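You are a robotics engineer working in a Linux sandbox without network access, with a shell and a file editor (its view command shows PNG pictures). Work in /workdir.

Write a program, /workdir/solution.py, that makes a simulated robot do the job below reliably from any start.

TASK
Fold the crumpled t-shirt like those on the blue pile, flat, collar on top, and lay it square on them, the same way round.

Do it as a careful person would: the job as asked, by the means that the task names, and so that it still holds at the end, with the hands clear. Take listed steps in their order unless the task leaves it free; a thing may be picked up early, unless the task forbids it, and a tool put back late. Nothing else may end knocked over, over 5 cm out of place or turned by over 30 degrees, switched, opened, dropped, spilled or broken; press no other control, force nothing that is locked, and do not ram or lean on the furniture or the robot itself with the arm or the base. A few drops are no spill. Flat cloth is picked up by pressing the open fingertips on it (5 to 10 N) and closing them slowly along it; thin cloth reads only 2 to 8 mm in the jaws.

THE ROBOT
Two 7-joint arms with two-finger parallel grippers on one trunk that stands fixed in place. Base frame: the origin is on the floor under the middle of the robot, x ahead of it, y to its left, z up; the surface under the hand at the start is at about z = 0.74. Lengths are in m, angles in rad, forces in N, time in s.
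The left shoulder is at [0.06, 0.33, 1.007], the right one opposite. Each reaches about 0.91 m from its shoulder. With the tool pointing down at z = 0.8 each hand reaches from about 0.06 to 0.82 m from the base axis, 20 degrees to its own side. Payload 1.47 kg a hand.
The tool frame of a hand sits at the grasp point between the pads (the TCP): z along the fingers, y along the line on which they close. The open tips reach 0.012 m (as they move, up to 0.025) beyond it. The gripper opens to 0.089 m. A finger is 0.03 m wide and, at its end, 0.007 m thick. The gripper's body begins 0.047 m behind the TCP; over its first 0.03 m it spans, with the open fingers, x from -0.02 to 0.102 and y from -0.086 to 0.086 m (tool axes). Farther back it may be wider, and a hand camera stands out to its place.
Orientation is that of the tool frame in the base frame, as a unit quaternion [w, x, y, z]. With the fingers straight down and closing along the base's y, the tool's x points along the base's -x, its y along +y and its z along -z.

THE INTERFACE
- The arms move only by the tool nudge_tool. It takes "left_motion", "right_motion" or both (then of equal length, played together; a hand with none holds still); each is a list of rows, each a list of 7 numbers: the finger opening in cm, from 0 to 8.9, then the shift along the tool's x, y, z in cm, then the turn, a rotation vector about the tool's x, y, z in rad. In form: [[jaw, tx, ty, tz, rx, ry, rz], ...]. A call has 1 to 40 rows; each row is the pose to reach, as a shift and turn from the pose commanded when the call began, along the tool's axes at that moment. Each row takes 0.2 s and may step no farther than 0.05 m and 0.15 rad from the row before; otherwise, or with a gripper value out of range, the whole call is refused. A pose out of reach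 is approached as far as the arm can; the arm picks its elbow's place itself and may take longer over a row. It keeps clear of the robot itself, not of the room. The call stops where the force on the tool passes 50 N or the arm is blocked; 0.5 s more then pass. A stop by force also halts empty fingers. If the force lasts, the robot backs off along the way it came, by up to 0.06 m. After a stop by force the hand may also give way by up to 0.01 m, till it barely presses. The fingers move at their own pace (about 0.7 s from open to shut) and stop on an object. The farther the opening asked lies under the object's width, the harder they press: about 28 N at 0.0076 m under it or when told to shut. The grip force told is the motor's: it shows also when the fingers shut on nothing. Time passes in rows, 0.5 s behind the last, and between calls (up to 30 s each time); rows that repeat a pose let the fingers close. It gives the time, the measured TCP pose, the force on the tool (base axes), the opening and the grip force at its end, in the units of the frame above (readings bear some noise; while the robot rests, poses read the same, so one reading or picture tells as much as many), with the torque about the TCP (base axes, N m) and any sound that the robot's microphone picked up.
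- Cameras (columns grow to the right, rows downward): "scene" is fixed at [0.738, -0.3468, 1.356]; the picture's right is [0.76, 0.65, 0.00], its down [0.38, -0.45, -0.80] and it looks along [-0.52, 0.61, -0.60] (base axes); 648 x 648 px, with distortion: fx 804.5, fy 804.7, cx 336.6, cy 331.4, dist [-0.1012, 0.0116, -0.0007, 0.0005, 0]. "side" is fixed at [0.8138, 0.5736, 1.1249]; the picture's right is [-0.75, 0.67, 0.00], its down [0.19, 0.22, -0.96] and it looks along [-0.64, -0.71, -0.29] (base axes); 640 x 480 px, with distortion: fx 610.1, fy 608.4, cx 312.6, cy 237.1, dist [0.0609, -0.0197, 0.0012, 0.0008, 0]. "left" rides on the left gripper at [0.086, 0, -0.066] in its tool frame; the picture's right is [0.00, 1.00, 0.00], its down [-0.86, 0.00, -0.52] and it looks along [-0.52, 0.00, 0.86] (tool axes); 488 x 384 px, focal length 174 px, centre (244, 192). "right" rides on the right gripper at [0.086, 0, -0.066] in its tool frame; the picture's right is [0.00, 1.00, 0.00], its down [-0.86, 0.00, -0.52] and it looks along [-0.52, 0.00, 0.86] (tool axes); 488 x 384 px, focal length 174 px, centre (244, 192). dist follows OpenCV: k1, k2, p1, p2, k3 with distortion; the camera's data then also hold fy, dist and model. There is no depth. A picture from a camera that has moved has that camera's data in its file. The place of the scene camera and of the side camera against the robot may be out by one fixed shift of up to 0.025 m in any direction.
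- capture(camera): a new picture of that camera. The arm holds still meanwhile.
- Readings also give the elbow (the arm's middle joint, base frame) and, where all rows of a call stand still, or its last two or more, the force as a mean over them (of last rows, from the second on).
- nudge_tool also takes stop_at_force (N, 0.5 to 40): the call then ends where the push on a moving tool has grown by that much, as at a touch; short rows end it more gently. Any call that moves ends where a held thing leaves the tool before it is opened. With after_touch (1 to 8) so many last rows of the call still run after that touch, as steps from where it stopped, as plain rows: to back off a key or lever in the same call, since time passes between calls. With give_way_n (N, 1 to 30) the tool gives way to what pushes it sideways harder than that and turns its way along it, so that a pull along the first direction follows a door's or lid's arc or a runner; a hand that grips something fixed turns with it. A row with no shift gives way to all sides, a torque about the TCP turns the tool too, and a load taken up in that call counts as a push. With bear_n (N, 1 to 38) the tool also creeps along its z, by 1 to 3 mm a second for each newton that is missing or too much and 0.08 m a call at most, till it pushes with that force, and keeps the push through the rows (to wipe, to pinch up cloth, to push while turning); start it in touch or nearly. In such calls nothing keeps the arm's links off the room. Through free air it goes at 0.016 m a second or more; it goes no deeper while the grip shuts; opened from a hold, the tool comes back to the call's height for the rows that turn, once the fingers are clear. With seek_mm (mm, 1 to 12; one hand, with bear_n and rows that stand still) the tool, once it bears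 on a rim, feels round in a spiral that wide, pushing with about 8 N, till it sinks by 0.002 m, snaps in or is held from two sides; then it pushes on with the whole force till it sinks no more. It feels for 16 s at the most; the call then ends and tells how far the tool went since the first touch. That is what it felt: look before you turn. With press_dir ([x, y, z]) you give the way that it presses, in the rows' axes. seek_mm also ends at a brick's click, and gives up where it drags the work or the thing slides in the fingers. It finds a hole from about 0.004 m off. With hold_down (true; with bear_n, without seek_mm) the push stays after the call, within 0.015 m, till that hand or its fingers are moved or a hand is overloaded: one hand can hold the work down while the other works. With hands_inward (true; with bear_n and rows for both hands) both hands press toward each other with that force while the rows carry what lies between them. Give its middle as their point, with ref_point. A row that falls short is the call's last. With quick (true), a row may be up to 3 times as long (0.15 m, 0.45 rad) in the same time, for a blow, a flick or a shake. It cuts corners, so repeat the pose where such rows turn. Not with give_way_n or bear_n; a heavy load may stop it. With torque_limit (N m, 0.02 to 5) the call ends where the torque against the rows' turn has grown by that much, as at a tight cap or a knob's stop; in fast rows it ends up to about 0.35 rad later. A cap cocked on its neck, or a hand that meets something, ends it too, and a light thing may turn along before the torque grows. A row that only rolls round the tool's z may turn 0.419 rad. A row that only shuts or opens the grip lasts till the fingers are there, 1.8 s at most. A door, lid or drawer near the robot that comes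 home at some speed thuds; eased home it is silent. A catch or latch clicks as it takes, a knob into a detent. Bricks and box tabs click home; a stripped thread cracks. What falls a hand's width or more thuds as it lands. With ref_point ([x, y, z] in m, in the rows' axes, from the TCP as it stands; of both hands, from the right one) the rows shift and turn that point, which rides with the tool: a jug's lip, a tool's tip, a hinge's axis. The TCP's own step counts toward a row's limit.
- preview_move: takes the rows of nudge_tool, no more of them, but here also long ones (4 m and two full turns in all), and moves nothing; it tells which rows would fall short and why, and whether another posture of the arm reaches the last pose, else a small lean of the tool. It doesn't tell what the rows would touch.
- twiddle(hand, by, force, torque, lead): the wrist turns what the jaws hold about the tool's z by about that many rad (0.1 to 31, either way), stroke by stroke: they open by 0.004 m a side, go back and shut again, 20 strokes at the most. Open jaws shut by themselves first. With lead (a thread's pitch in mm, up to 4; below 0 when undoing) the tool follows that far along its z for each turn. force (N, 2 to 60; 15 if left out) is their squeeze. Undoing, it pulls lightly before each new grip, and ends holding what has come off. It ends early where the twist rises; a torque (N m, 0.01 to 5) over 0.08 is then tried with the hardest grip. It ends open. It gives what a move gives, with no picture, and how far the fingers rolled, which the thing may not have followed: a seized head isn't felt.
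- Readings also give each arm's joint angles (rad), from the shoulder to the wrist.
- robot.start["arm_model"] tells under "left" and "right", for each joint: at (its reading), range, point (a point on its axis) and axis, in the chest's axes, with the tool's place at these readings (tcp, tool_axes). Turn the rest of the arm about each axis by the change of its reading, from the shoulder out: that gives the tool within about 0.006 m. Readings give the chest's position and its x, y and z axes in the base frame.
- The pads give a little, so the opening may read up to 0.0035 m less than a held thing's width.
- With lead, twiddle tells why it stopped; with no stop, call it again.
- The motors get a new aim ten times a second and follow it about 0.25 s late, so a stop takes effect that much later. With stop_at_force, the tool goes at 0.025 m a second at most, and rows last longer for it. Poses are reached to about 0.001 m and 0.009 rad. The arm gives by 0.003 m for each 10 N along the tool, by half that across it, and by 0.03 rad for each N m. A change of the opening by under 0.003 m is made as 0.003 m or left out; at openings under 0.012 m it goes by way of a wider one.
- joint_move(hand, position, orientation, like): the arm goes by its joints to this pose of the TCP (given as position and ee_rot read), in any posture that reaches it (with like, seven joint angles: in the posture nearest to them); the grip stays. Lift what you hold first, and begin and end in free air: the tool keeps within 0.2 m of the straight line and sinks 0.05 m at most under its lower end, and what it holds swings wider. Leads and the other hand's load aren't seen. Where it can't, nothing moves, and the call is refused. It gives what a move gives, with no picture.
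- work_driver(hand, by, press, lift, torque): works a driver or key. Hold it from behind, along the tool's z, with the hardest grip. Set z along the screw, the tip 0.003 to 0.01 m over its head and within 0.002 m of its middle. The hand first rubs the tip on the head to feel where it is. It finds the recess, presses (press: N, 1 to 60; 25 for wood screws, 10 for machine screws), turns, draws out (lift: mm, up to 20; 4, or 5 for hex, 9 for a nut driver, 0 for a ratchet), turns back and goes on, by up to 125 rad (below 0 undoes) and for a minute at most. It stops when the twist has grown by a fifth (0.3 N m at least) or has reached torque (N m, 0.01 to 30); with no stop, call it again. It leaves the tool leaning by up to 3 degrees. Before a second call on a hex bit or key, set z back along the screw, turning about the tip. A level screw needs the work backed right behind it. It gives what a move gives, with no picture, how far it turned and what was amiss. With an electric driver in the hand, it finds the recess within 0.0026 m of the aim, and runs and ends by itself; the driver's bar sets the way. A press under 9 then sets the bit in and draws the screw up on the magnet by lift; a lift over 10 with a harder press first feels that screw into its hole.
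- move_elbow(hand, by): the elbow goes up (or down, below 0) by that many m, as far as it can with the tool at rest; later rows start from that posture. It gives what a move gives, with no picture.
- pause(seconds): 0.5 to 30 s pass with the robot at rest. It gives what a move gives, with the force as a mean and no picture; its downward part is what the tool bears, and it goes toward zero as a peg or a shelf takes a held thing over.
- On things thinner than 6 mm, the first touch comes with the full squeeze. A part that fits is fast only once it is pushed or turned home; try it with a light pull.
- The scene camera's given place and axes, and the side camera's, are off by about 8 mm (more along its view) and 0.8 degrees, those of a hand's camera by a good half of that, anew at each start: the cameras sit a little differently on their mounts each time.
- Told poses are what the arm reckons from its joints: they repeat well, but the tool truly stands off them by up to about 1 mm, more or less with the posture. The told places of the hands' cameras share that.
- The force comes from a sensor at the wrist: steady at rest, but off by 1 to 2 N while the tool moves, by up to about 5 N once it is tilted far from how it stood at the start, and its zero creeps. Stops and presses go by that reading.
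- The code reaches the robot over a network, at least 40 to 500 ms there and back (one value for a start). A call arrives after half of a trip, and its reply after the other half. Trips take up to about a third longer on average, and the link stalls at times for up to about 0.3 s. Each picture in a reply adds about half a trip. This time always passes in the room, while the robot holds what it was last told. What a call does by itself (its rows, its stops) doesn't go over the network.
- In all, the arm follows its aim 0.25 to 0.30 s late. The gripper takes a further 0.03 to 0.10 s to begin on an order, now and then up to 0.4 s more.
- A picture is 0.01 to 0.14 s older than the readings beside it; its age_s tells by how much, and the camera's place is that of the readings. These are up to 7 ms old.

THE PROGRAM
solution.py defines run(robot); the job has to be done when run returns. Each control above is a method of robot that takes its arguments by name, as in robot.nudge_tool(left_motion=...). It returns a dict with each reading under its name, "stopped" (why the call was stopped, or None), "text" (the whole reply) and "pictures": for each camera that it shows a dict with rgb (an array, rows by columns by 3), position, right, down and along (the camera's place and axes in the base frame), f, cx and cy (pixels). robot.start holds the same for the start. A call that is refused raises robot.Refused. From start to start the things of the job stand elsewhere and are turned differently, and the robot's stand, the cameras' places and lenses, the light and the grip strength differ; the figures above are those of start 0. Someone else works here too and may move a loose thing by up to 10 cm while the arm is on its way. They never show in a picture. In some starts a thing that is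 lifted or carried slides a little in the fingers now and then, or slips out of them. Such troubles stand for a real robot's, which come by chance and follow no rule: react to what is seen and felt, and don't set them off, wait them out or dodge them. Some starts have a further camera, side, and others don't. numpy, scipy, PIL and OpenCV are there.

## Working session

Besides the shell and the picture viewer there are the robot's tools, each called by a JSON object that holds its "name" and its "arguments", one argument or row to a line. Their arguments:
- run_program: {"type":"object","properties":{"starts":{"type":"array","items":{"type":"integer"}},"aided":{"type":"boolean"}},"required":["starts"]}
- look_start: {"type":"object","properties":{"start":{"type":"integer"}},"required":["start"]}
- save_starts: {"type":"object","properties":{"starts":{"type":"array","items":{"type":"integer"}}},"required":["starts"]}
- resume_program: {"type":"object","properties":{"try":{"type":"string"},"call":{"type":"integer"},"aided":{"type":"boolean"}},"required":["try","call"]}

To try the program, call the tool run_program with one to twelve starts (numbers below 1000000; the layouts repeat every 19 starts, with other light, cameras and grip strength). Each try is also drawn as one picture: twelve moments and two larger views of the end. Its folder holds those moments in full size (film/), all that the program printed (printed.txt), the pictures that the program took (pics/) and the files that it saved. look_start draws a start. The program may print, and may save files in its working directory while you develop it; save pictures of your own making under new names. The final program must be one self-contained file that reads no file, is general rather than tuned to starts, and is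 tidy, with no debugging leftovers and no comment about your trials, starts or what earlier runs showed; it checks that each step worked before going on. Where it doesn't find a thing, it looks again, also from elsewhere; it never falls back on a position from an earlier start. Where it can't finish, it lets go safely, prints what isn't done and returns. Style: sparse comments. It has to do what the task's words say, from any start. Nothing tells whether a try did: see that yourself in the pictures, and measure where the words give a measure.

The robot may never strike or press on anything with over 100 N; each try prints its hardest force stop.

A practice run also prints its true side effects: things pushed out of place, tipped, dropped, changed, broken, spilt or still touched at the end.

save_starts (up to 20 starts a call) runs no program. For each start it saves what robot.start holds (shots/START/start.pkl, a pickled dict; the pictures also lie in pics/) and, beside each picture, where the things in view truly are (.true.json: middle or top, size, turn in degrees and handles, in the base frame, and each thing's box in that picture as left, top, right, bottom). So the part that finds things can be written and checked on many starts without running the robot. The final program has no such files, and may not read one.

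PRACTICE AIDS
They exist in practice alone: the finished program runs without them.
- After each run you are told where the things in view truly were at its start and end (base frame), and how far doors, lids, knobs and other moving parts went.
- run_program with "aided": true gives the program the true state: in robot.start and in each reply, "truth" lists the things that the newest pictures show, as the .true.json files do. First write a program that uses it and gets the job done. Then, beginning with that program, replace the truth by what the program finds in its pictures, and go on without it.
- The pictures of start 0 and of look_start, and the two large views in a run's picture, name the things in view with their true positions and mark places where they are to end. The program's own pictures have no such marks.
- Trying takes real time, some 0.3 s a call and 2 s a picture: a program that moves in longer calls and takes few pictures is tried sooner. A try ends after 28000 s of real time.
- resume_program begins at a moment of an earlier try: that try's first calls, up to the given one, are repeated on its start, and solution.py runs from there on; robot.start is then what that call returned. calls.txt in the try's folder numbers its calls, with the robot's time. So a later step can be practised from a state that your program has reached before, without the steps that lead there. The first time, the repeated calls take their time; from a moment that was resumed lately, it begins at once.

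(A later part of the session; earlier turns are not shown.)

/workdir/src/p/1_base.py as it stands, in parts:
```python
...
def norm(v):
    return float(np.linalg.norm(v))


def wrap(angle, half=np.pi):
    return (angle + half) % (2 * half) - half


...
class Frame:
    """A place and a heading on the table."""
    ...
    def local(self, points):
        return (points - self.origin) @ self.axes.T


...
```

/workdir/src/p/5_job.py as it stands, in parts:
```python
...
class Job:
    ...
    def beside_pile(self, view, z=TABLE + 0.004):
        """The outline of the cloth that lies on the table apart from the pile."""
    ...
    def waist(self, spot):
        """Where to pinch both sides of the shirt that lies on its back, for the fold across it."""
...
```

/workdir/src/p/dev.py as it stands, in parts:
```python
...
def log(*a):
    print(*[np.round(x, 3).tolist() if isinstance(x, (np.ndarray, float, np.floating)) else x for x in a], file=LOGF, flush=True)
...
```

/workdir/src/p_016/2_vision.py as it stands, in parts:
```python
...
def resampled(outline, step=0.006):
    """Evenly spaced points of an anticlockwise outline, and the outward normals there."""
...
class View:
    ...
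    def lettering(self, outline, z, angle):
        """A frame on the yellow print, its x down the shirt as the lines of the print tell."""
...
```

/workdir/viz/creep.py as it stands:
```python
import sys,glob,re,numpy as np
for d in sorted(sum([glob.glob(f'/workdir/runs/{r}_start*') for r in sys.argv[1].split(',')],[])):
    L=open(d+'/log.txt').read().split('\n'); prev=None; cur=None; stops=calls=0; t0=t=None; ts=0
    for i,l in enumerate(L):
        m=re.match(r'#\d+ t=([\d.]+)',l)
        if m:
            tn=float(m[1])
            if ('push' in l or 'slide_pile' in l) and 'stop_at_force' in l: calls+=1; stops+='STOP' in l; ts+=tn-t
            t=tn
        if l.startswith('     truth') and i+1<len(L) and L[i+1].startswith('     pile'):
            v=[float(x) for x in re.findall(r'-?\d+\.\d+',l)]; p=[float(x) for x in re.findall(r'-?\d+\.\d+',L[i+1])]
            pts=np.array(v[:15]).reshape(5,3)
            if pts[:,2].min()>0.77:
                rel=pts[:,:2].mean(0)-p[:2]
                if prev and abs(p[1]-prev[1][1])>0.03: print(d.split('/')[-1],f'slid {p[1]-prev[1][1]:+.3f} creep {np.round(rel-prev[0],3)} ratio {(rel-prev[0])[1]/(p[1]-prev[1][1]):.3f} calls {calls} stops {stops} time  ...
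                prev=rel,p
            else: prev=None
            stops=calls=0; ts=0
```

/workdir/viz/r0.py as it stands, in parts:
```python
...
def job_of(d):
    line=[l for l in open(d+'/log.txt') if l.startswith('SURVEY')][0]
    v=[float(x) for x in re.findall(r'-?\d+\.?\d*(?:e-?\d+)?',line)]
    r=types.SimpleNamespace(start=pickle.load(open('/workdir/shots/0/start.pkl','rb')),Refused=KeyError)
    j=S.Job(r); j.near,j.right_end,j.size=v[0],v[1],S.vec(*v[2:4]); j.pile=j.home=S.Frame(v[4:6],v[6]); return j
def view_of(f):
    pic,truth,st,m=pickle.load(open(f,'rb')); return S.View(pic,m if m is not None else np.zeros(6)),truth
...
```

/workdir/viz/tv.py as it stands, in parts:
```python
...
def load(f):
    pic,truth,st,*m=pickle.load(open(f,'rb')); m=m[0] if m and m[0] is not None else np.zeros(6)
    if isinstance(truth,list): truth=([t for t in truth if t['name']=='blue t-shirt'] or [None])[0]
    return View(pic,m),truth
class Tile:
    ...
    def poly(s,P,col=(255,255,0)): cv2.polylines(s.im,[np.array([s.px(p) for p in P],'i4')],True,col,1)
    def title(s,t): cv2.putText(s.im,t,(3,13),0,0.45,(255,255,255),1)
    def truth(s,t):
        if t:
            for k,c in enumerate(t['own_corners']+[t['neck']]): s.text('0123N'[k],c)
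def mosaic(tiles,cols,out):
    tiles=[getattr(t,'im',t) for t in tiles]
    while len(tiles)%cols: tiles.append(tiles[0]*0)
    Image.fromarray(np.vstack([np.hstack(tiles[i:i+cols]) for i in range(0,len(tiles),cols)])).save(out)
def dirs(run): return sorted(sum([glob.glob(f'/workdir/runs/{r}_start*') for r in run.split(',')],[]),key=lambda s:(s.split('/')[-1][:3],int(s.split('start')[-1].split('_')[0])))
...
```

View /workdir/viz/a.png

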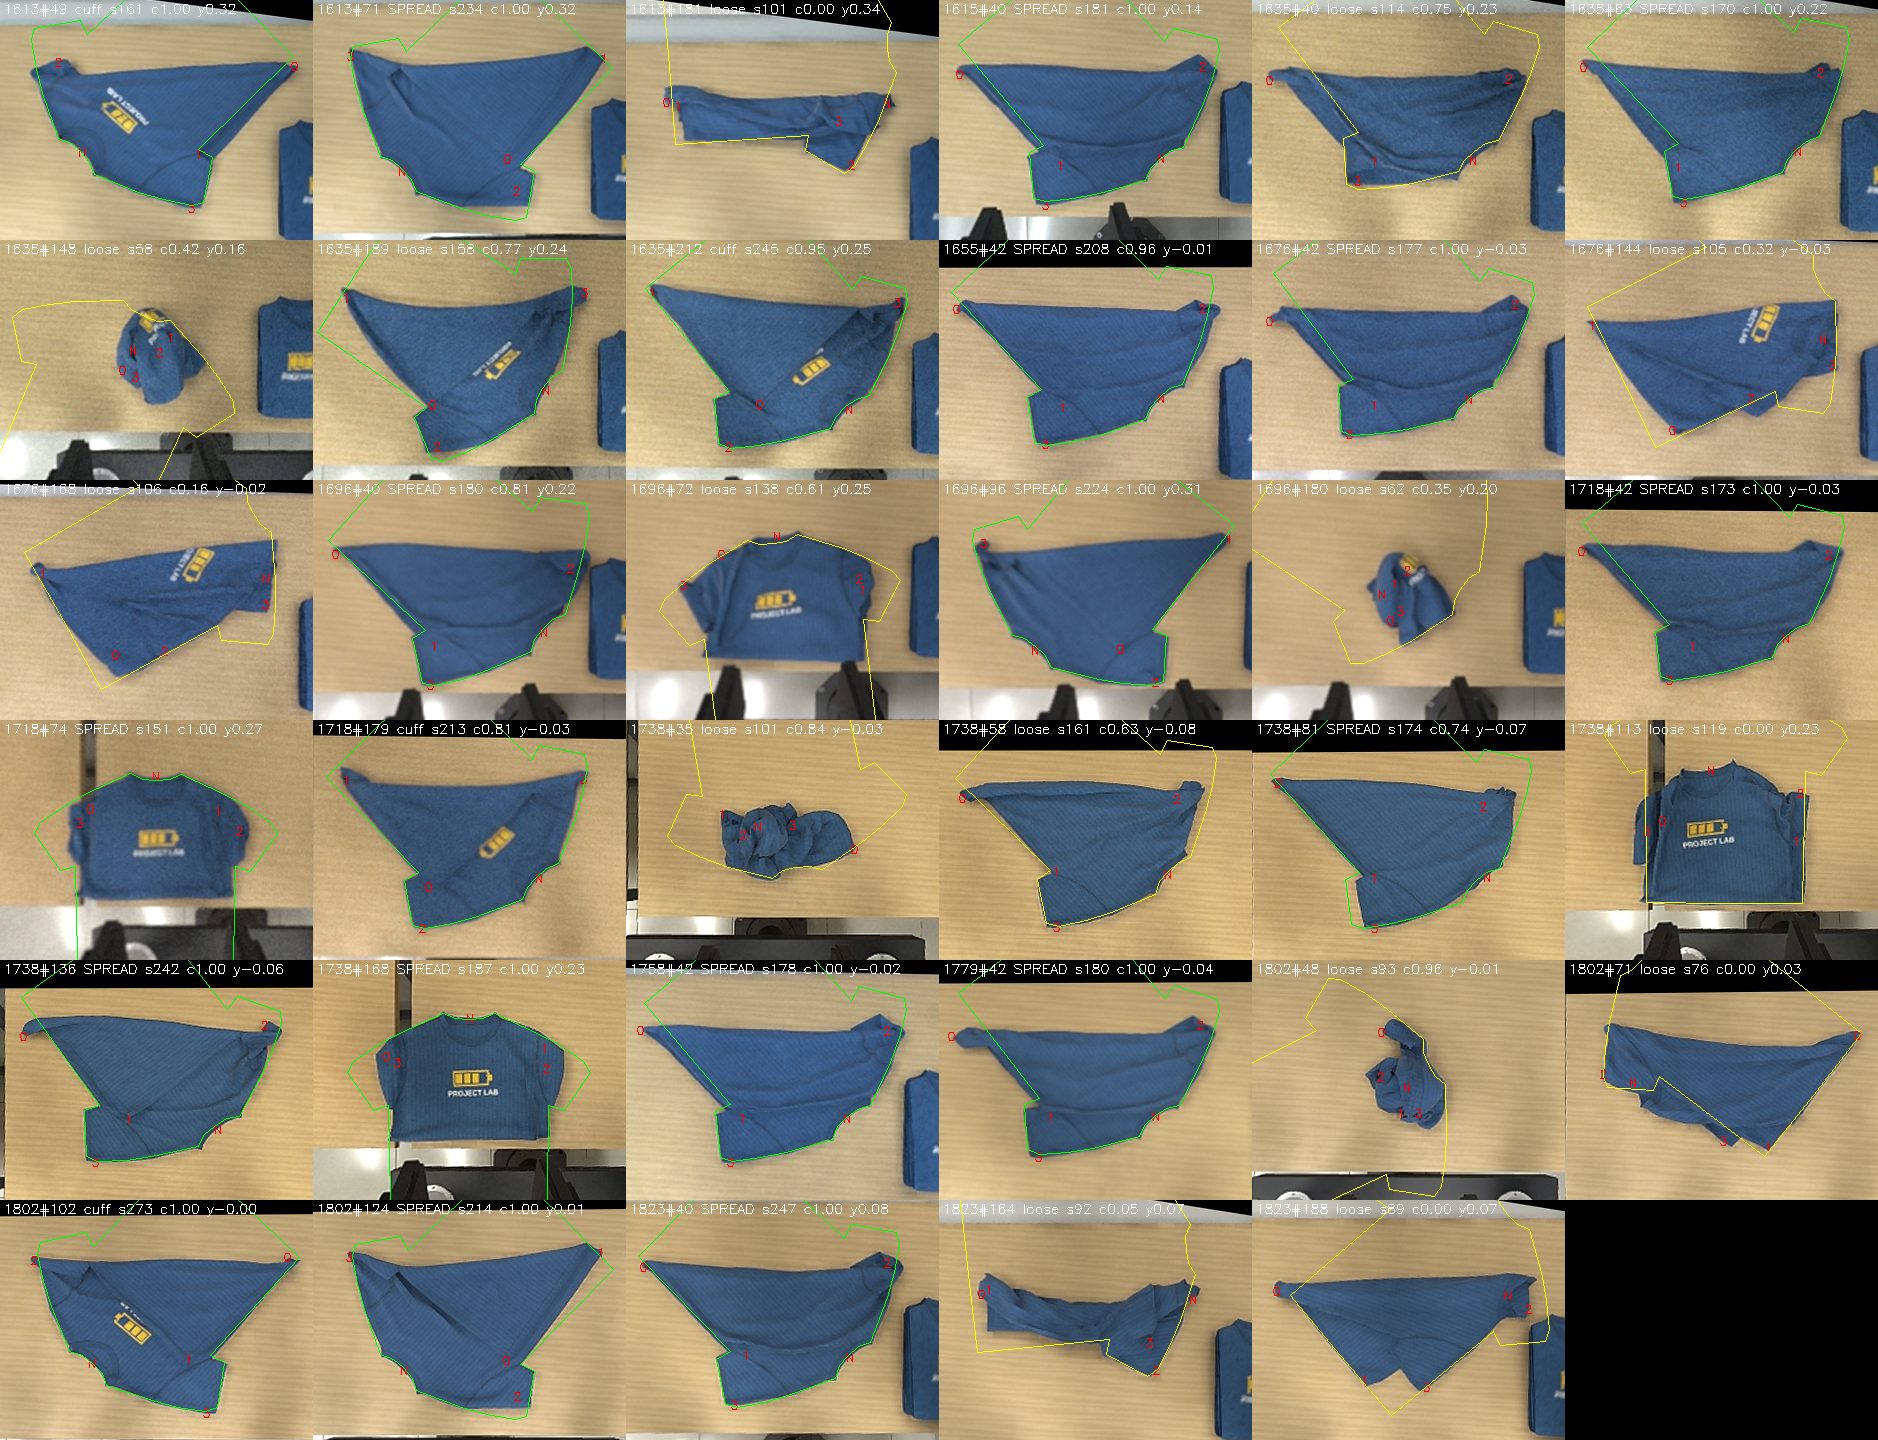

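```bash
cd /workdir; python3 viz/creep.py 012,013,014,015,016,017,018,019; ls runs | cut -c1-3 | uniq -c | tr '\n' ' '; cat viz/end.py; cat viz/flow.sh
```

```text
013_start1050 slid -0.069 creep [-0.    -0.003] ratio 0.046 calls 0 stops 0 time 0
016_start1176 slid -0.059 creep [0.03 0.05] ratio -0.851 calls 3 stops 3 time 7
016_start1236 slid -0.093 creep [-0.002 -0.013] ratio 0.142 calls 3 stops 3 time 9
016_start1259 slid -0.076 creep [-0.002 -0.011] ratio 0.147 calls 3 stops 2 time 8
016_start1287 slid -0.118 creep [-0.001 -0.015] ratio 0.125 calls 3 stops 3 time 9
016_start1313 slid -0.079 creep [-0.004 -0.009] ratio 0.109 calls 3 stops 3 time 8
016_start1348 slid -0.091 creep [-0.003 -0.011] ratio 0.125 calls 3 stops 3 time 8
016_start1356 slid -0.116 creep [-0.003 -0.015] ratio 0.133 calls 3 stops 3 time 9
      1 002       1 003       4 005      12 007      12 008       1 009      12 010      12 011      12 012      12 013       1 014       1 015      12 016      12 017       8 018       8 019      12 020 # end.py RUN TAG cols : packets over the pile's true rectangle
import sys; sys.path.insert(0,'/workdir/viz')
from tv import *
run,tag,cols=sys.argv[1:4]; T=[]; res=float(os.environ.get('RES',0.0012))
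for d in dirs(run):
    for f in sorted(glob.glob(d+f'/cap_*_{tag}.pkl'))[-int(os.environ.get('N',1)):]:
        v,t=load(f); tr=pickle.load(open(f,'rb'))[1] or []
        P=[x for x in tr if 'folded' in x['name'] and x['centre'][2]>0.76]
        if not P:
            import re
            L=[l for l in open(d+'/log.txt').read().split('#'+str(int(f.split('cap_')[-1][:3]))+' capture')[0].split('\n') if l.startswith('     pile')]
            x=[float(a) for a in re.findall(r'-?\d+\.?\d*',L[-1])]; P=[dict(centre=x[:3],yaw=x[3])]
        fr=Frame(P[0]['centre'],np.radians(P[0]['yaw']+90))
        k=Tile(v,fr.origin,0.24,0.2,res,float(os.environ.get('Z',0.792))); k.truth(t)
        S=vec((1,1),(-1,1),(-1,-1),(1,-1))
        k.poly(fr.world(S*(0.186,0.143)),(255,255,0)); k.poly(fr.world(S*(0.211,0.168)),(255,0,0))
        k.title(d.split('start')[-1]+' #'+f.split('cap_')[-1][:3]); T.append(k)
        if t:
            c=fr.local(np.array(t['corners'])[:,:2]); print(d[-4:],'corners',np.round(c*100,1).tolist(),'neck',np.round(100*fr.local(np.array(t['neck'][:2])),1),'top',t['top_z'],'open',t['lies_open'],[k for k in t if k not in('name','centre','corners','top_z','own_corners','lies_open','neck','box')])
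mosaic(T,int(cols),'/workdir/viz/a.png')
for d in /workdir/runs/$1_start*; do echo "== ${d##*start} $(grep -h -e ^variant -e ^ADVANCE -e ^SPAN -e ^HALF -e ^NEAT -e ^TROUBLE -e ^UNDONE -e ^ENOUGH -e ^FAIL -e ^REFUSED $d/log.txt | sed -e 's/^ADVANCE \([0-9]*\).*/|\1/' -e 's/beyond far,left//;s/near,right//;s/^variant/v/;s/SPAN /sp/;s/TROUBLE //;s/stopped in row//;s/: the held thing.*one//;s/Trouble(//;s/.persist., //;s/.advance., //' -e "s/'//g" | tr '\n' ' ')"; done
```

```bash
cd /workdir; N=2 RES=0.00145 python3 viz/end.py 020 end 6
```

```text
1613 corners [[-17.1, 15.9], [-17.8, -14.5], [15.1, -14.4], [13.1, 15.4]] neck [16.  -1.4] top 0.82 open 0.3 []
1615 corners [[-17.7, 13.8], [-17.4, -14.4], [14.8, -14.7], [13.5, 14.0]] neck [16.2 -0.2] top 0.819 open 0.3 []
1615 corners [[-18.0, 12.8], [-17.4, -15.7], [14.7, -15.6], [13.2, 13.2]] neck [16.1 -1. ] top 0.819 open 0.3 []
1635 corners [[-18.9, 11.6], [-19.0, -13.6], [12.2, -15.8], [14.8, 12.4]] neck [16.   0.5] top 0.824 open 0.3 []
1655 corners [[-18.2, 11.7], [-17.4, -14.9], [15.1, -14.5], [12.8, 14.2]] neck [16.4 -0.2] top 0.83 open 0.29 []
1655 corners [[-18.3, 9.5], [-17.3, -17.4], [14.9, -16.4], [12.7, 11.9]] neck [16.3 -2.4] top 0.83 open 0.29 []
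1676 corners [[-20.3, 10.4], [-17.6, -14.7], [14.5, -11.9], [14.6, 13.0]] neck [16.6  0.3] top 0.832 open 0.3 []
1696 corners [[-16.8, 16.0], [-18.1, -14.9], [15.2, -14.9], [14.3, 15.5]] neck [17.7 -1.9] top 0.816 open 0.33 []
1696 corners [[-16.6, 15.8], [-18.2, -15.1], [15.1, -15.4], [14.4, 15.1]] neck [17.8 -2.4] top 0.818 open 0.33 []
1718 corners [[-16.5, 13.1], [-16.9, -14.5], [16.9, -13.4], [12.9, 15.7]] neck [15.8 -1.7] top 0.83 open 0.3 []
1718 corners [[-16.9, 9.6], [-16.4, -18.1], [16.5, -16.1], [12.5, 12.5]] neck [15.5 -5. ] top 0.83 open 0.29 []
1738 corners [[-16.1, 12.7], [-17.4, -14.1], [15.4, -14.8], [14.5, 14.9]] neck [15.9 -1.8] top 0.839 open 0.29 []
1738 corners [[-15.4, 11.1], [-17.0, -16.6], [15.7, -16.0], [14.2, 13.5]] neck [15.8 -3.2] top 0.839 open 0.29 []
1758 corners [[-17.2, 11.9], [-18.4, -14.3], [13.8, -15.1], [14.3, 13.7]] neck [15.9 -0.5] top 0.827 open 0.29 []
1758 corners [[-17.7, 9.6], [-18.3, -16.9], [13.8, -16.8], [13.8, 11.9]] neck [15.8 -2.2] top 0.827 open 0.29 []
1779 corners [[-18.6, 11.3], [-17.5, -14.4], [15.3, -14.1], [13.7, 15.9]] neck [16.4 -1. ] top 0.832 open 0.3 []
1779 corners [[-18.9, 8.2], [-17.1, -17.1], [15.2, -16.8], [13.3, 13.4]] neck [16.3 -3.4] top 0.832 open 0.3 []
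1802 corners [[-17.1, 15.6], [-18.4, -14.0], [15.9, -13.3], [13.9, 15.2]] neck [16.6 -1.4] top 0.824 open 0.32 []
1823 corners [[-18.7, 12.3], [-17.8, -16.0], [14.4, -15.0], [13.1, 14.5]] neck [15.8 -0.6] top 0.829 open 0.3 []
```

View /workdir/viz/a.png

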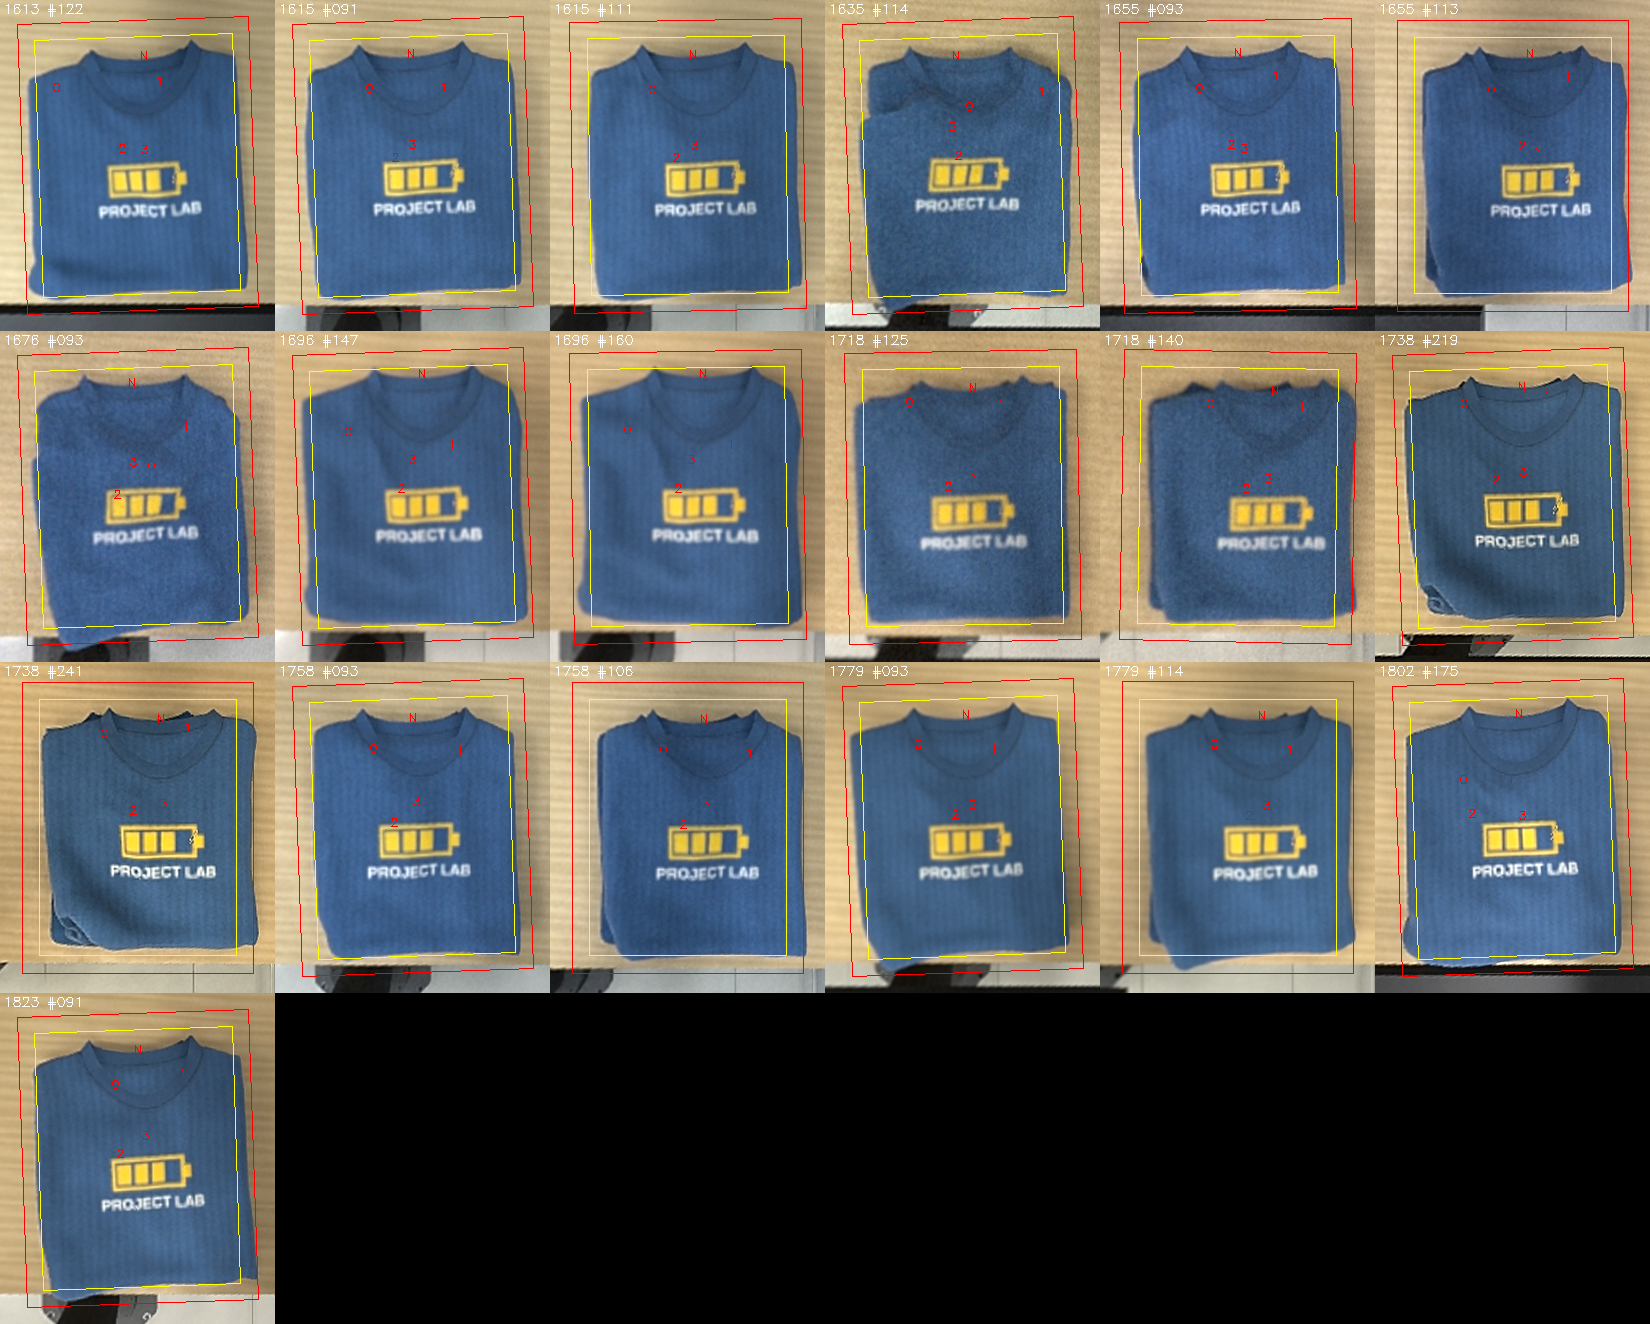

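```bash
cd /workdir; cat > viz/half.py <<'E'
# half.py RUN cols : flat look (with pinch points) beside the halved look, with the measures
import sys; sys.path.insert(0,'/workdir/viz')
from tv import Tile,mosaic,dirs
from r0 import *
T=[]
for d in sum([dirs(r) for r in sys.argv[1].split(',')],[]):
    j=job_of(d); L=open(d+'/log.txt').read(); fs=sorted(glob.glob(d+'/cap_*_flat.pkl')+glob.glob(d+'/cap_*_half.pkl'))
    for f,g in zip(fs,fs[1:]):
        if not (f.endswith('flat.pkl') and g.endswith('half.pkl')): continue
        out=[]
        for ff in (f,g):
            n=int(ff.split('cap_')[-1][:3]); v,tr=view_of(ff); t=([x for x in tr or [] if x['name']=='blue t-shirt'] or [None])[0]
            P=re.findall(r'^PILE True \[(.*?), (.*?)\] (.*)',L.split(f'#{n} capture')[0],re.M)
            j.pile=S.Frame([float(x) for x in P[-1][:2]],0) if P else j.home
            o=j.beside_pile(v); fr=v.lettering(o,S.TABLE+(0.004 if ff==f else 0.008),np.pi); down,across=fr.local(S.resampled(o,0.004)[0]).T
            if ff==f:
                j.look_closely=lambda *a:(v,o)
                k=Tile(v,fr.origin-(0.04,0),0.3,0.36,0.0028,0.745); k.truth(t)
                try:
                    w=j.waist(fr.origin); k.poly(np.array(w),(0,255,0)); span=S.norm(w[0]-w[1])
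                except Exception as e: span=0
                out+= [f'ang {S.wrap(fr.angle-np.pi):+.3f} w {span:.3f} top {-down.min():.3f} x-near {fr.origin[0]-j.near:.3f}']; ttl=f'{d[-4:]}#{n} a{S.wrap(fr.angle-np.pi):+.2f} w{span:.3f}'
            else:
                fold=(down>0.1)&(np.abs(across)<0.17); slope,below=np.polyfit(across[fold],down[fold],1)
                k=Tile(v,fr.origin,0.3,0.36,0.0028,0.748); k.truth(t)
                out+=[f'ang {S.wrap(fr.angle-np.pi):+.3f} L {0.197+below:.3f} slope {slope:+.3f} top {-down.min():.3f} size {j.size[0]:.3f} fold-near {fr.origin[0]-below-j.near:.3f}']; ttl=f'L{0.197+below:.3f} s{slope:+.3f}'
            k.title(ttl); T.append(k)
        print(d.split('/')[-1][:3],d[-4:],*out,sep=' | ')
mosaic(T,int(sys.argv[2]),'/workdir/viz/a.png')
E
python3 viz/half.py 020 6; grep -n -B14 -A8 "REFUSED" runs/020_start1635/log.txt | cut -c1-200 | tail -26
```

```text
020 | 1613 | ang +0.020 w 0.436 top 0.202 x-near 0.424 | ang +0.020 L 0.359 slope +0.025 top 0.198 size 0.364 fold-near 0.033
020 | 1615 | ang +0.000 w 0.442 top 0.178 x-near 0.329 | ang +0.010 L 0.359 slope +0.020 top 0.202 size 0.366 fold-near 0.039
020 | 1635 | ang +0.095 w 0.431 top 0.169 x-near 0.397 | ang -0.010 L 0.369 slope -0.017 top 0.194 size 0.364 fold-near 0.042
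020 | 1655 | ang -0.005 w 0.424 top 0.172 x-near 0.442 | ang +0.030 L 0.354 slope +0.032 top 0.203 size 0.363 fold-near 0.034
020 | 1676 | ang +0.105 w 0.424 top 0.174 x-near 0.346 | ang -0.020 L 0.373 slope -0.039 top 0.197 size 0.364 fold-near 0.040
020 | 1696 | ang +0.030 w 0.406 top 0.179 x-near 0.285 | ang +0.135 L 0.379 slope +0.165 top 0.195 size 0.362 fold-near 0.035
020 | 1696 | ang +0.025 w 0.390 top 0.172 x-near 0.301 | ang -0.015 L 0.366 slope +0.007 top 0.201 size 0.362 fold-near 0.022
020 | 1718 | ang +0.105 w 0.419 top 0.179 x-near 0.422 | ang +0.030 L 0.379 slope +0.009 top 0.199 size 0.361 fold-near 0.034
020 | 1718 | ang +0.015 w 0.420 top 0.170 x-near 0.445 | ang +0.020 L 0.345 slope +0.017 top 0.197 size 0.361 fold-near 0.036
020 | 1738 | ang -0.165 w 0.420 top 0.217 x-near 0.408 | ang +0.120 L 0.423 slope +0.125 top 0.191 size 0.366 fold-near 0.031
020 | 1738 | ang +0.070 w 0.415 top 0.169 x-near 0.431 | ang +0.035 L 0.380 slope +0.022 top 0.199 size 0.366 fold-near 0.040
020 | 1738 | ang +0.020 w 0.447 top 0.179 x-near 0.434 | ang +0.000 L 0.347 slope +0.002 top 0.200 size 0.366 fold-near 0.039
020 | 1758 | ang +0.000 w 0.414 top 0.170 x-near 0.408 | ang +0.020 L 0.355 slope +0.026 top 0.199 size 0.362 fold-near 0.036
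020 | 1779 | ang +0.015 w 0.430 top 0.176 x-near 0.441 | ang +0.055 L 0.353 slope +0.028 top 0.200 size 0.361 fold-near 0.035
020 | 1802 | ang +0.015 w 0.417 top 0.170 x-near 0.434 | ang +0.025 L 0.364 slope +0.023 top 0.197 size 0.364 fold-near 0.032
020 | 1823 | ang +0.020 w 0.433 top 0.172 x-near 0.396 | ang +0.005 L 0.358 slope +0.018 top 0.200 size 0.363 fold-near 0.032
480-     right [0.732, -0.116, 0.782]  F [0.4, 0.3, 0.4] jaw 0.003 [0.4, 1.0, -0.1, 1.2, 0.1, 0.9, -1.3]
481-#208 t=458.8 real=4496 nudge1 release<untangle<advance {} 
482-     left [0.733, 0.635, 0.784]  F [0.3, -0.2, -0.5] jaw 0.05 [-0.4, 1.0, -0.1, 1.2, 0.1, 0.7, -2.1]
483-     right [0.732, -0.117, 0.781]  F [0.9, -0.7, -0.1] jaw 0.05 [0.4, 1.0, -0.1, 1.2, 0.1, 0.9, -1.3]
484-#209 t=460.3 real=4504 nudge4 release<untangle<advance {} 
485-     left [0.723, 0.631, 0.943]  F [0.7, -0.8, 0.0] jaw 0.05 [-0.4, 0.7, -0.1, 1.1, 0.1, 1.0, -2.0]
486-     right [0.728, -0.118, 0.941]  F [0.1, -0.5, 0.6] jaw 0.05 [0.4, 0.7, -0.2, 1.2, 0.1, 1.1, -1.3]
487-ADVANCE 460.3
488-#210 t=462.8 real=4509 joint0 rest<find_shirt<advance {'hand': 'left'} 
489-     left [0.27, 0.7, 1.201]  F [0.8, -0.5, 0.0] jaw 0.05 [-0.9, -0.1, -0.1, 1.5, -0.0, 1.8, -0.5]
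490-#211 t=466.4 real=4512 joint0 find_shirt<advance<persist {'hand': 'right'} 
491-     right [0.292, 0.1, 1.319]  F [0.6, 0.1, 0.1] jaw 0.05 [1.3, 0.0, 0.0, 1.2, -0.4, 1.7, 1.2]
492-#212 capture right find_shirt<advance<persist
493-     truth [[0.421, 0.317, 0.749], [0.756, 0.637, 0.751], [0.294, 0.408, 0.741], [0.728, -0.099, 0.744]] [0.406, 0.05, 0.743] 0.63 0.78 None None
494:REFUSED joint_move pinch<untangle<advance it found no way there; nothing moved
495-#213 t=468.8 real=4517 nudge5 pinch<untangle<advance {'quick': True} 
496-     right [0.309, 0.372, 0.994] ERR=0.063 F [0.1, -0.4, -0.7] jaw 0.05 [1.3, 0.6, 0.1, 1.3, -0.7, 0.8, 1.2]
497-#214 t=470.9 real=4519 nudge5 pinch<untangle<advance {} 
498-     right [0.31, 0.372, 0.997] ERR=0.176 F [0.5, -0.3, 0.0] jaw 0.04 [1.3, 0.6, 0.1, 1.3, -0.7, 0.8, 1.2]
499-#215 t=471.7 real=4520 nudge10 pinch<untangle<advance {} 
500-     right [0.31, 0.372, 0.997] ERR=0.225 F [0.6, -0.3, -0.4] jaw 0.04 [1.3, 0.6, 0.1, 1.3, -0.7, 0.8, 1.2]
501-TROUBLE Trouble("a hand didn't get to the cloth") ['advance', 'untangle', 'pinch']
502-#216 t=472.7 real=4521 nudge1 release<put_down<recover {} 
```

View /workdir/viz/a.png

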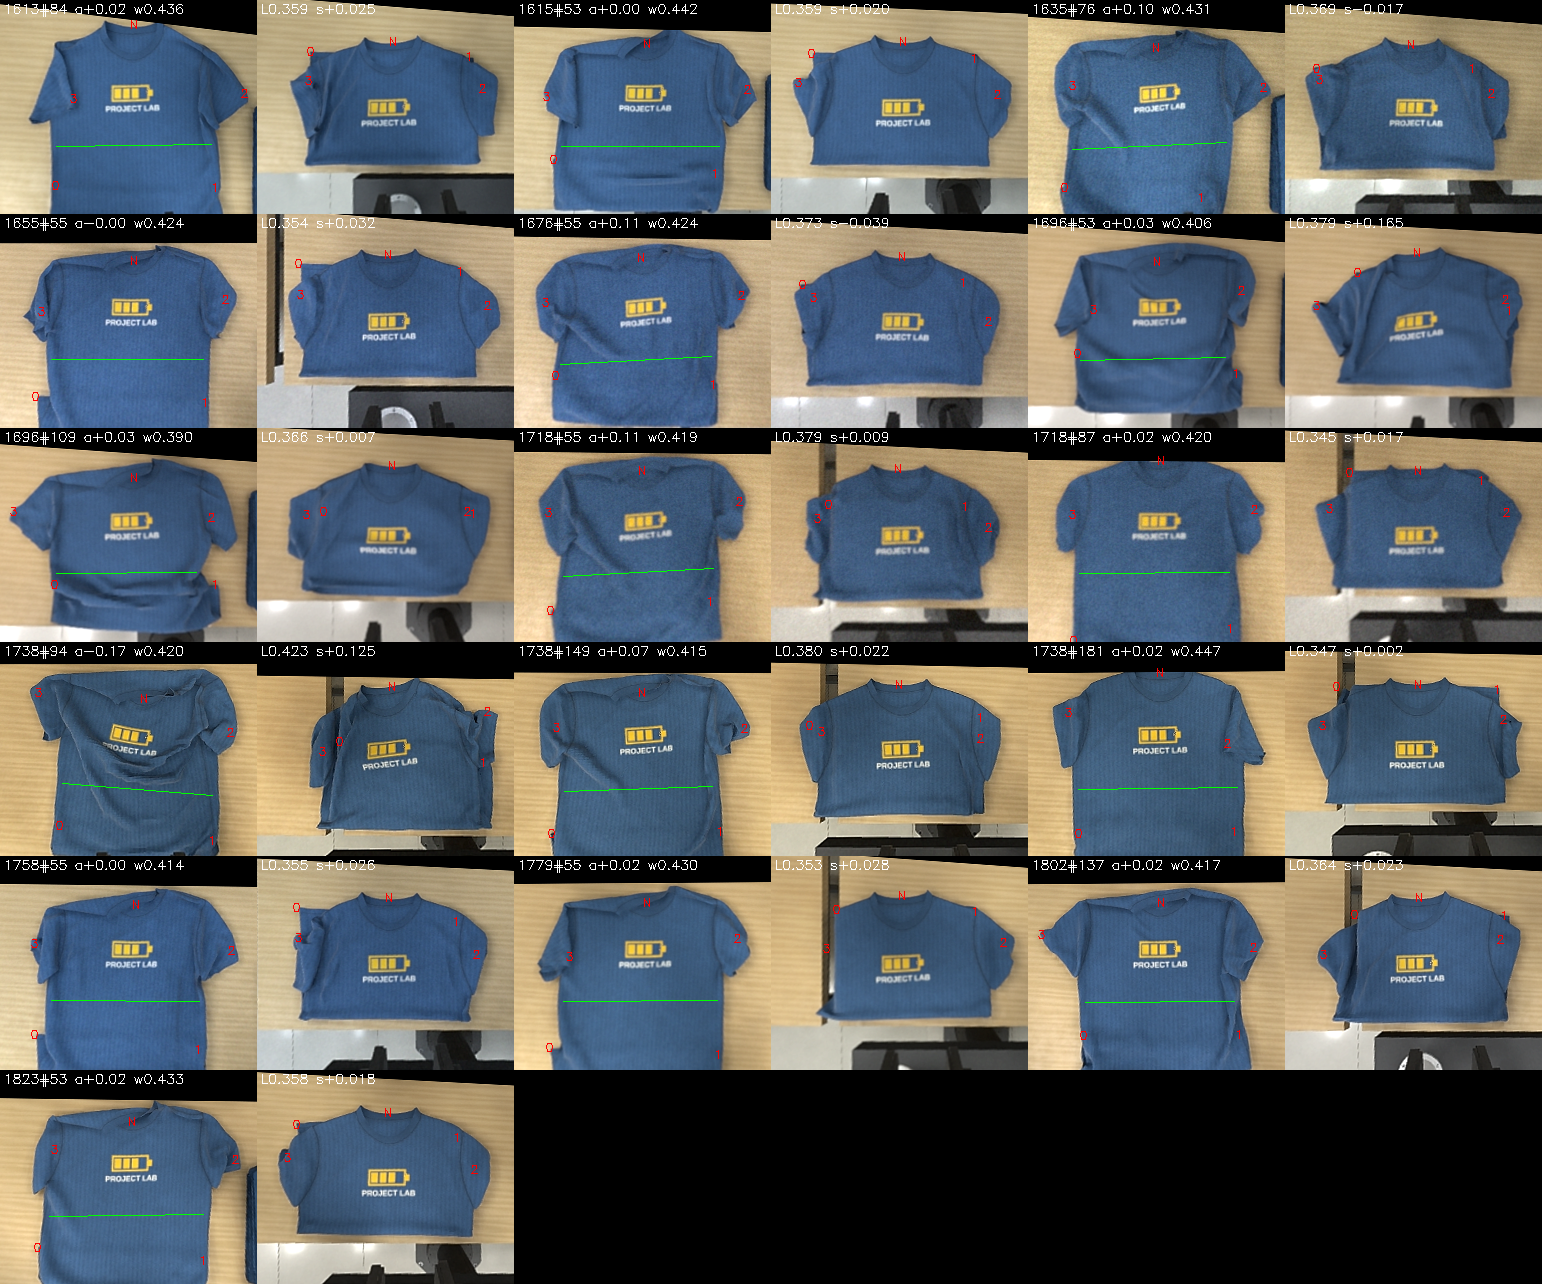

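```bash
cd /workdir; python3 viz/half.py 016,017,018,019 8 2>&1 | awk -F'|' '{print $1,$2,substr($3,1,20),substr($4,1,34)}' | sort -k4,4g | cut -c1-80; python3 -c "
import pickle; m=pickle.load(open('shots/0/start.pkl','rb'))['arm_model']; print(m['right']['range'])"
```

```text
                           ~~~~~~~~~~~^^^^^^^^^^^^^^^^^^^^^^^^^^^^^^^^^^^^^^^^^^
    o=j.beside_pile(v); fr=v.lettering(o,S.TABLE+(0.004 if ff==f else 0.008),np.
    raise Trouble("the shirt's front doesn't show")   
Traceback (most recent call last):   
solution.Trouble: the shirt's front doesn't show   
  File "/workdir/viz/half.py", line 15, in <module>   
  File "/workdir/solution.py", line 369, in lettering   
[[-3.05433, 3.05433], [-2.02458, 2.05949], [-3.05433, 3.05433], [-0.05236, 3.15905], [-3.05433, 3.05433], [-1.65806, 3.10669], [-3.05433, 3.05433]]
```

```bash
cd /workdir; python3 - <<'E'
s=open('viz/half.py').read()
s=s.replace("o=j.beside_pile(v); fr=v.lettering(o,S.TABLE+(0.004 if ff==f else 0.008),np.pi); down","o=j.beside_pile(v)\n            try: fr=v.lettering(o,S.TABLE+(0.004 if ff==f else 0.008),np.pi)\n            except Exception: out=None; break\n            down")
s=s.replace("        print(d.split","        if out: print(d.split")
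open('viz/half.py','w').write(s)
E
python3 viz/half.py 016,017,018,019 8 2>&1 | awk -F'|' '{print $1,$2,substr($3,1,20),substr($4,1,34)}' | sort -k4,4g | cut -c1-80
```

```text
         ~~~~~~~~~~~~~~~~~~~~~~~~~~~~~~~~~~~~~~~~~~~~~~~~~~~~~~~~~^^^   
    j=job_of(d); L=open(d+'/log.txt').read(); fs=sorted(glob.glob(d+'/cap_*_flat
    line=[l for l in open(d+'/log.txt') if l.startswith('SURVEY')][0]   
IndexError: list index out of range   
Traceback (most recent call last):   
016   1287   ang +0.010 w 0.422   ang +0.005 L 0.355 slope -0.000 t
016   1356   ang +0.015 w 0.424   ang +0.010 L 0.356 slope +0.003 t
016   1213   ang +0.025 w 0.436   ang +0.025 L 0.358 slope +0.002 t
016   1187   ang +0.040 w 0.410   ang +0.025 L 0.357 slope +0.001 t
016   1313   ang +0.050 w 0.434   ang +0.015 L 0.357 slope -0.001 t
016   1220   ang +0.100 w 0.411   ang +0.020 L 0.355 slope +0.007 t
016   1348   ang +0.165 w 0.378   ang +0.025 L 0.355 slope +0.008 t
  File "/workdir/viz/r0.py", line 4, in job_of   
  File "/workdir/viz/half.py", line 7, in <module>   
```

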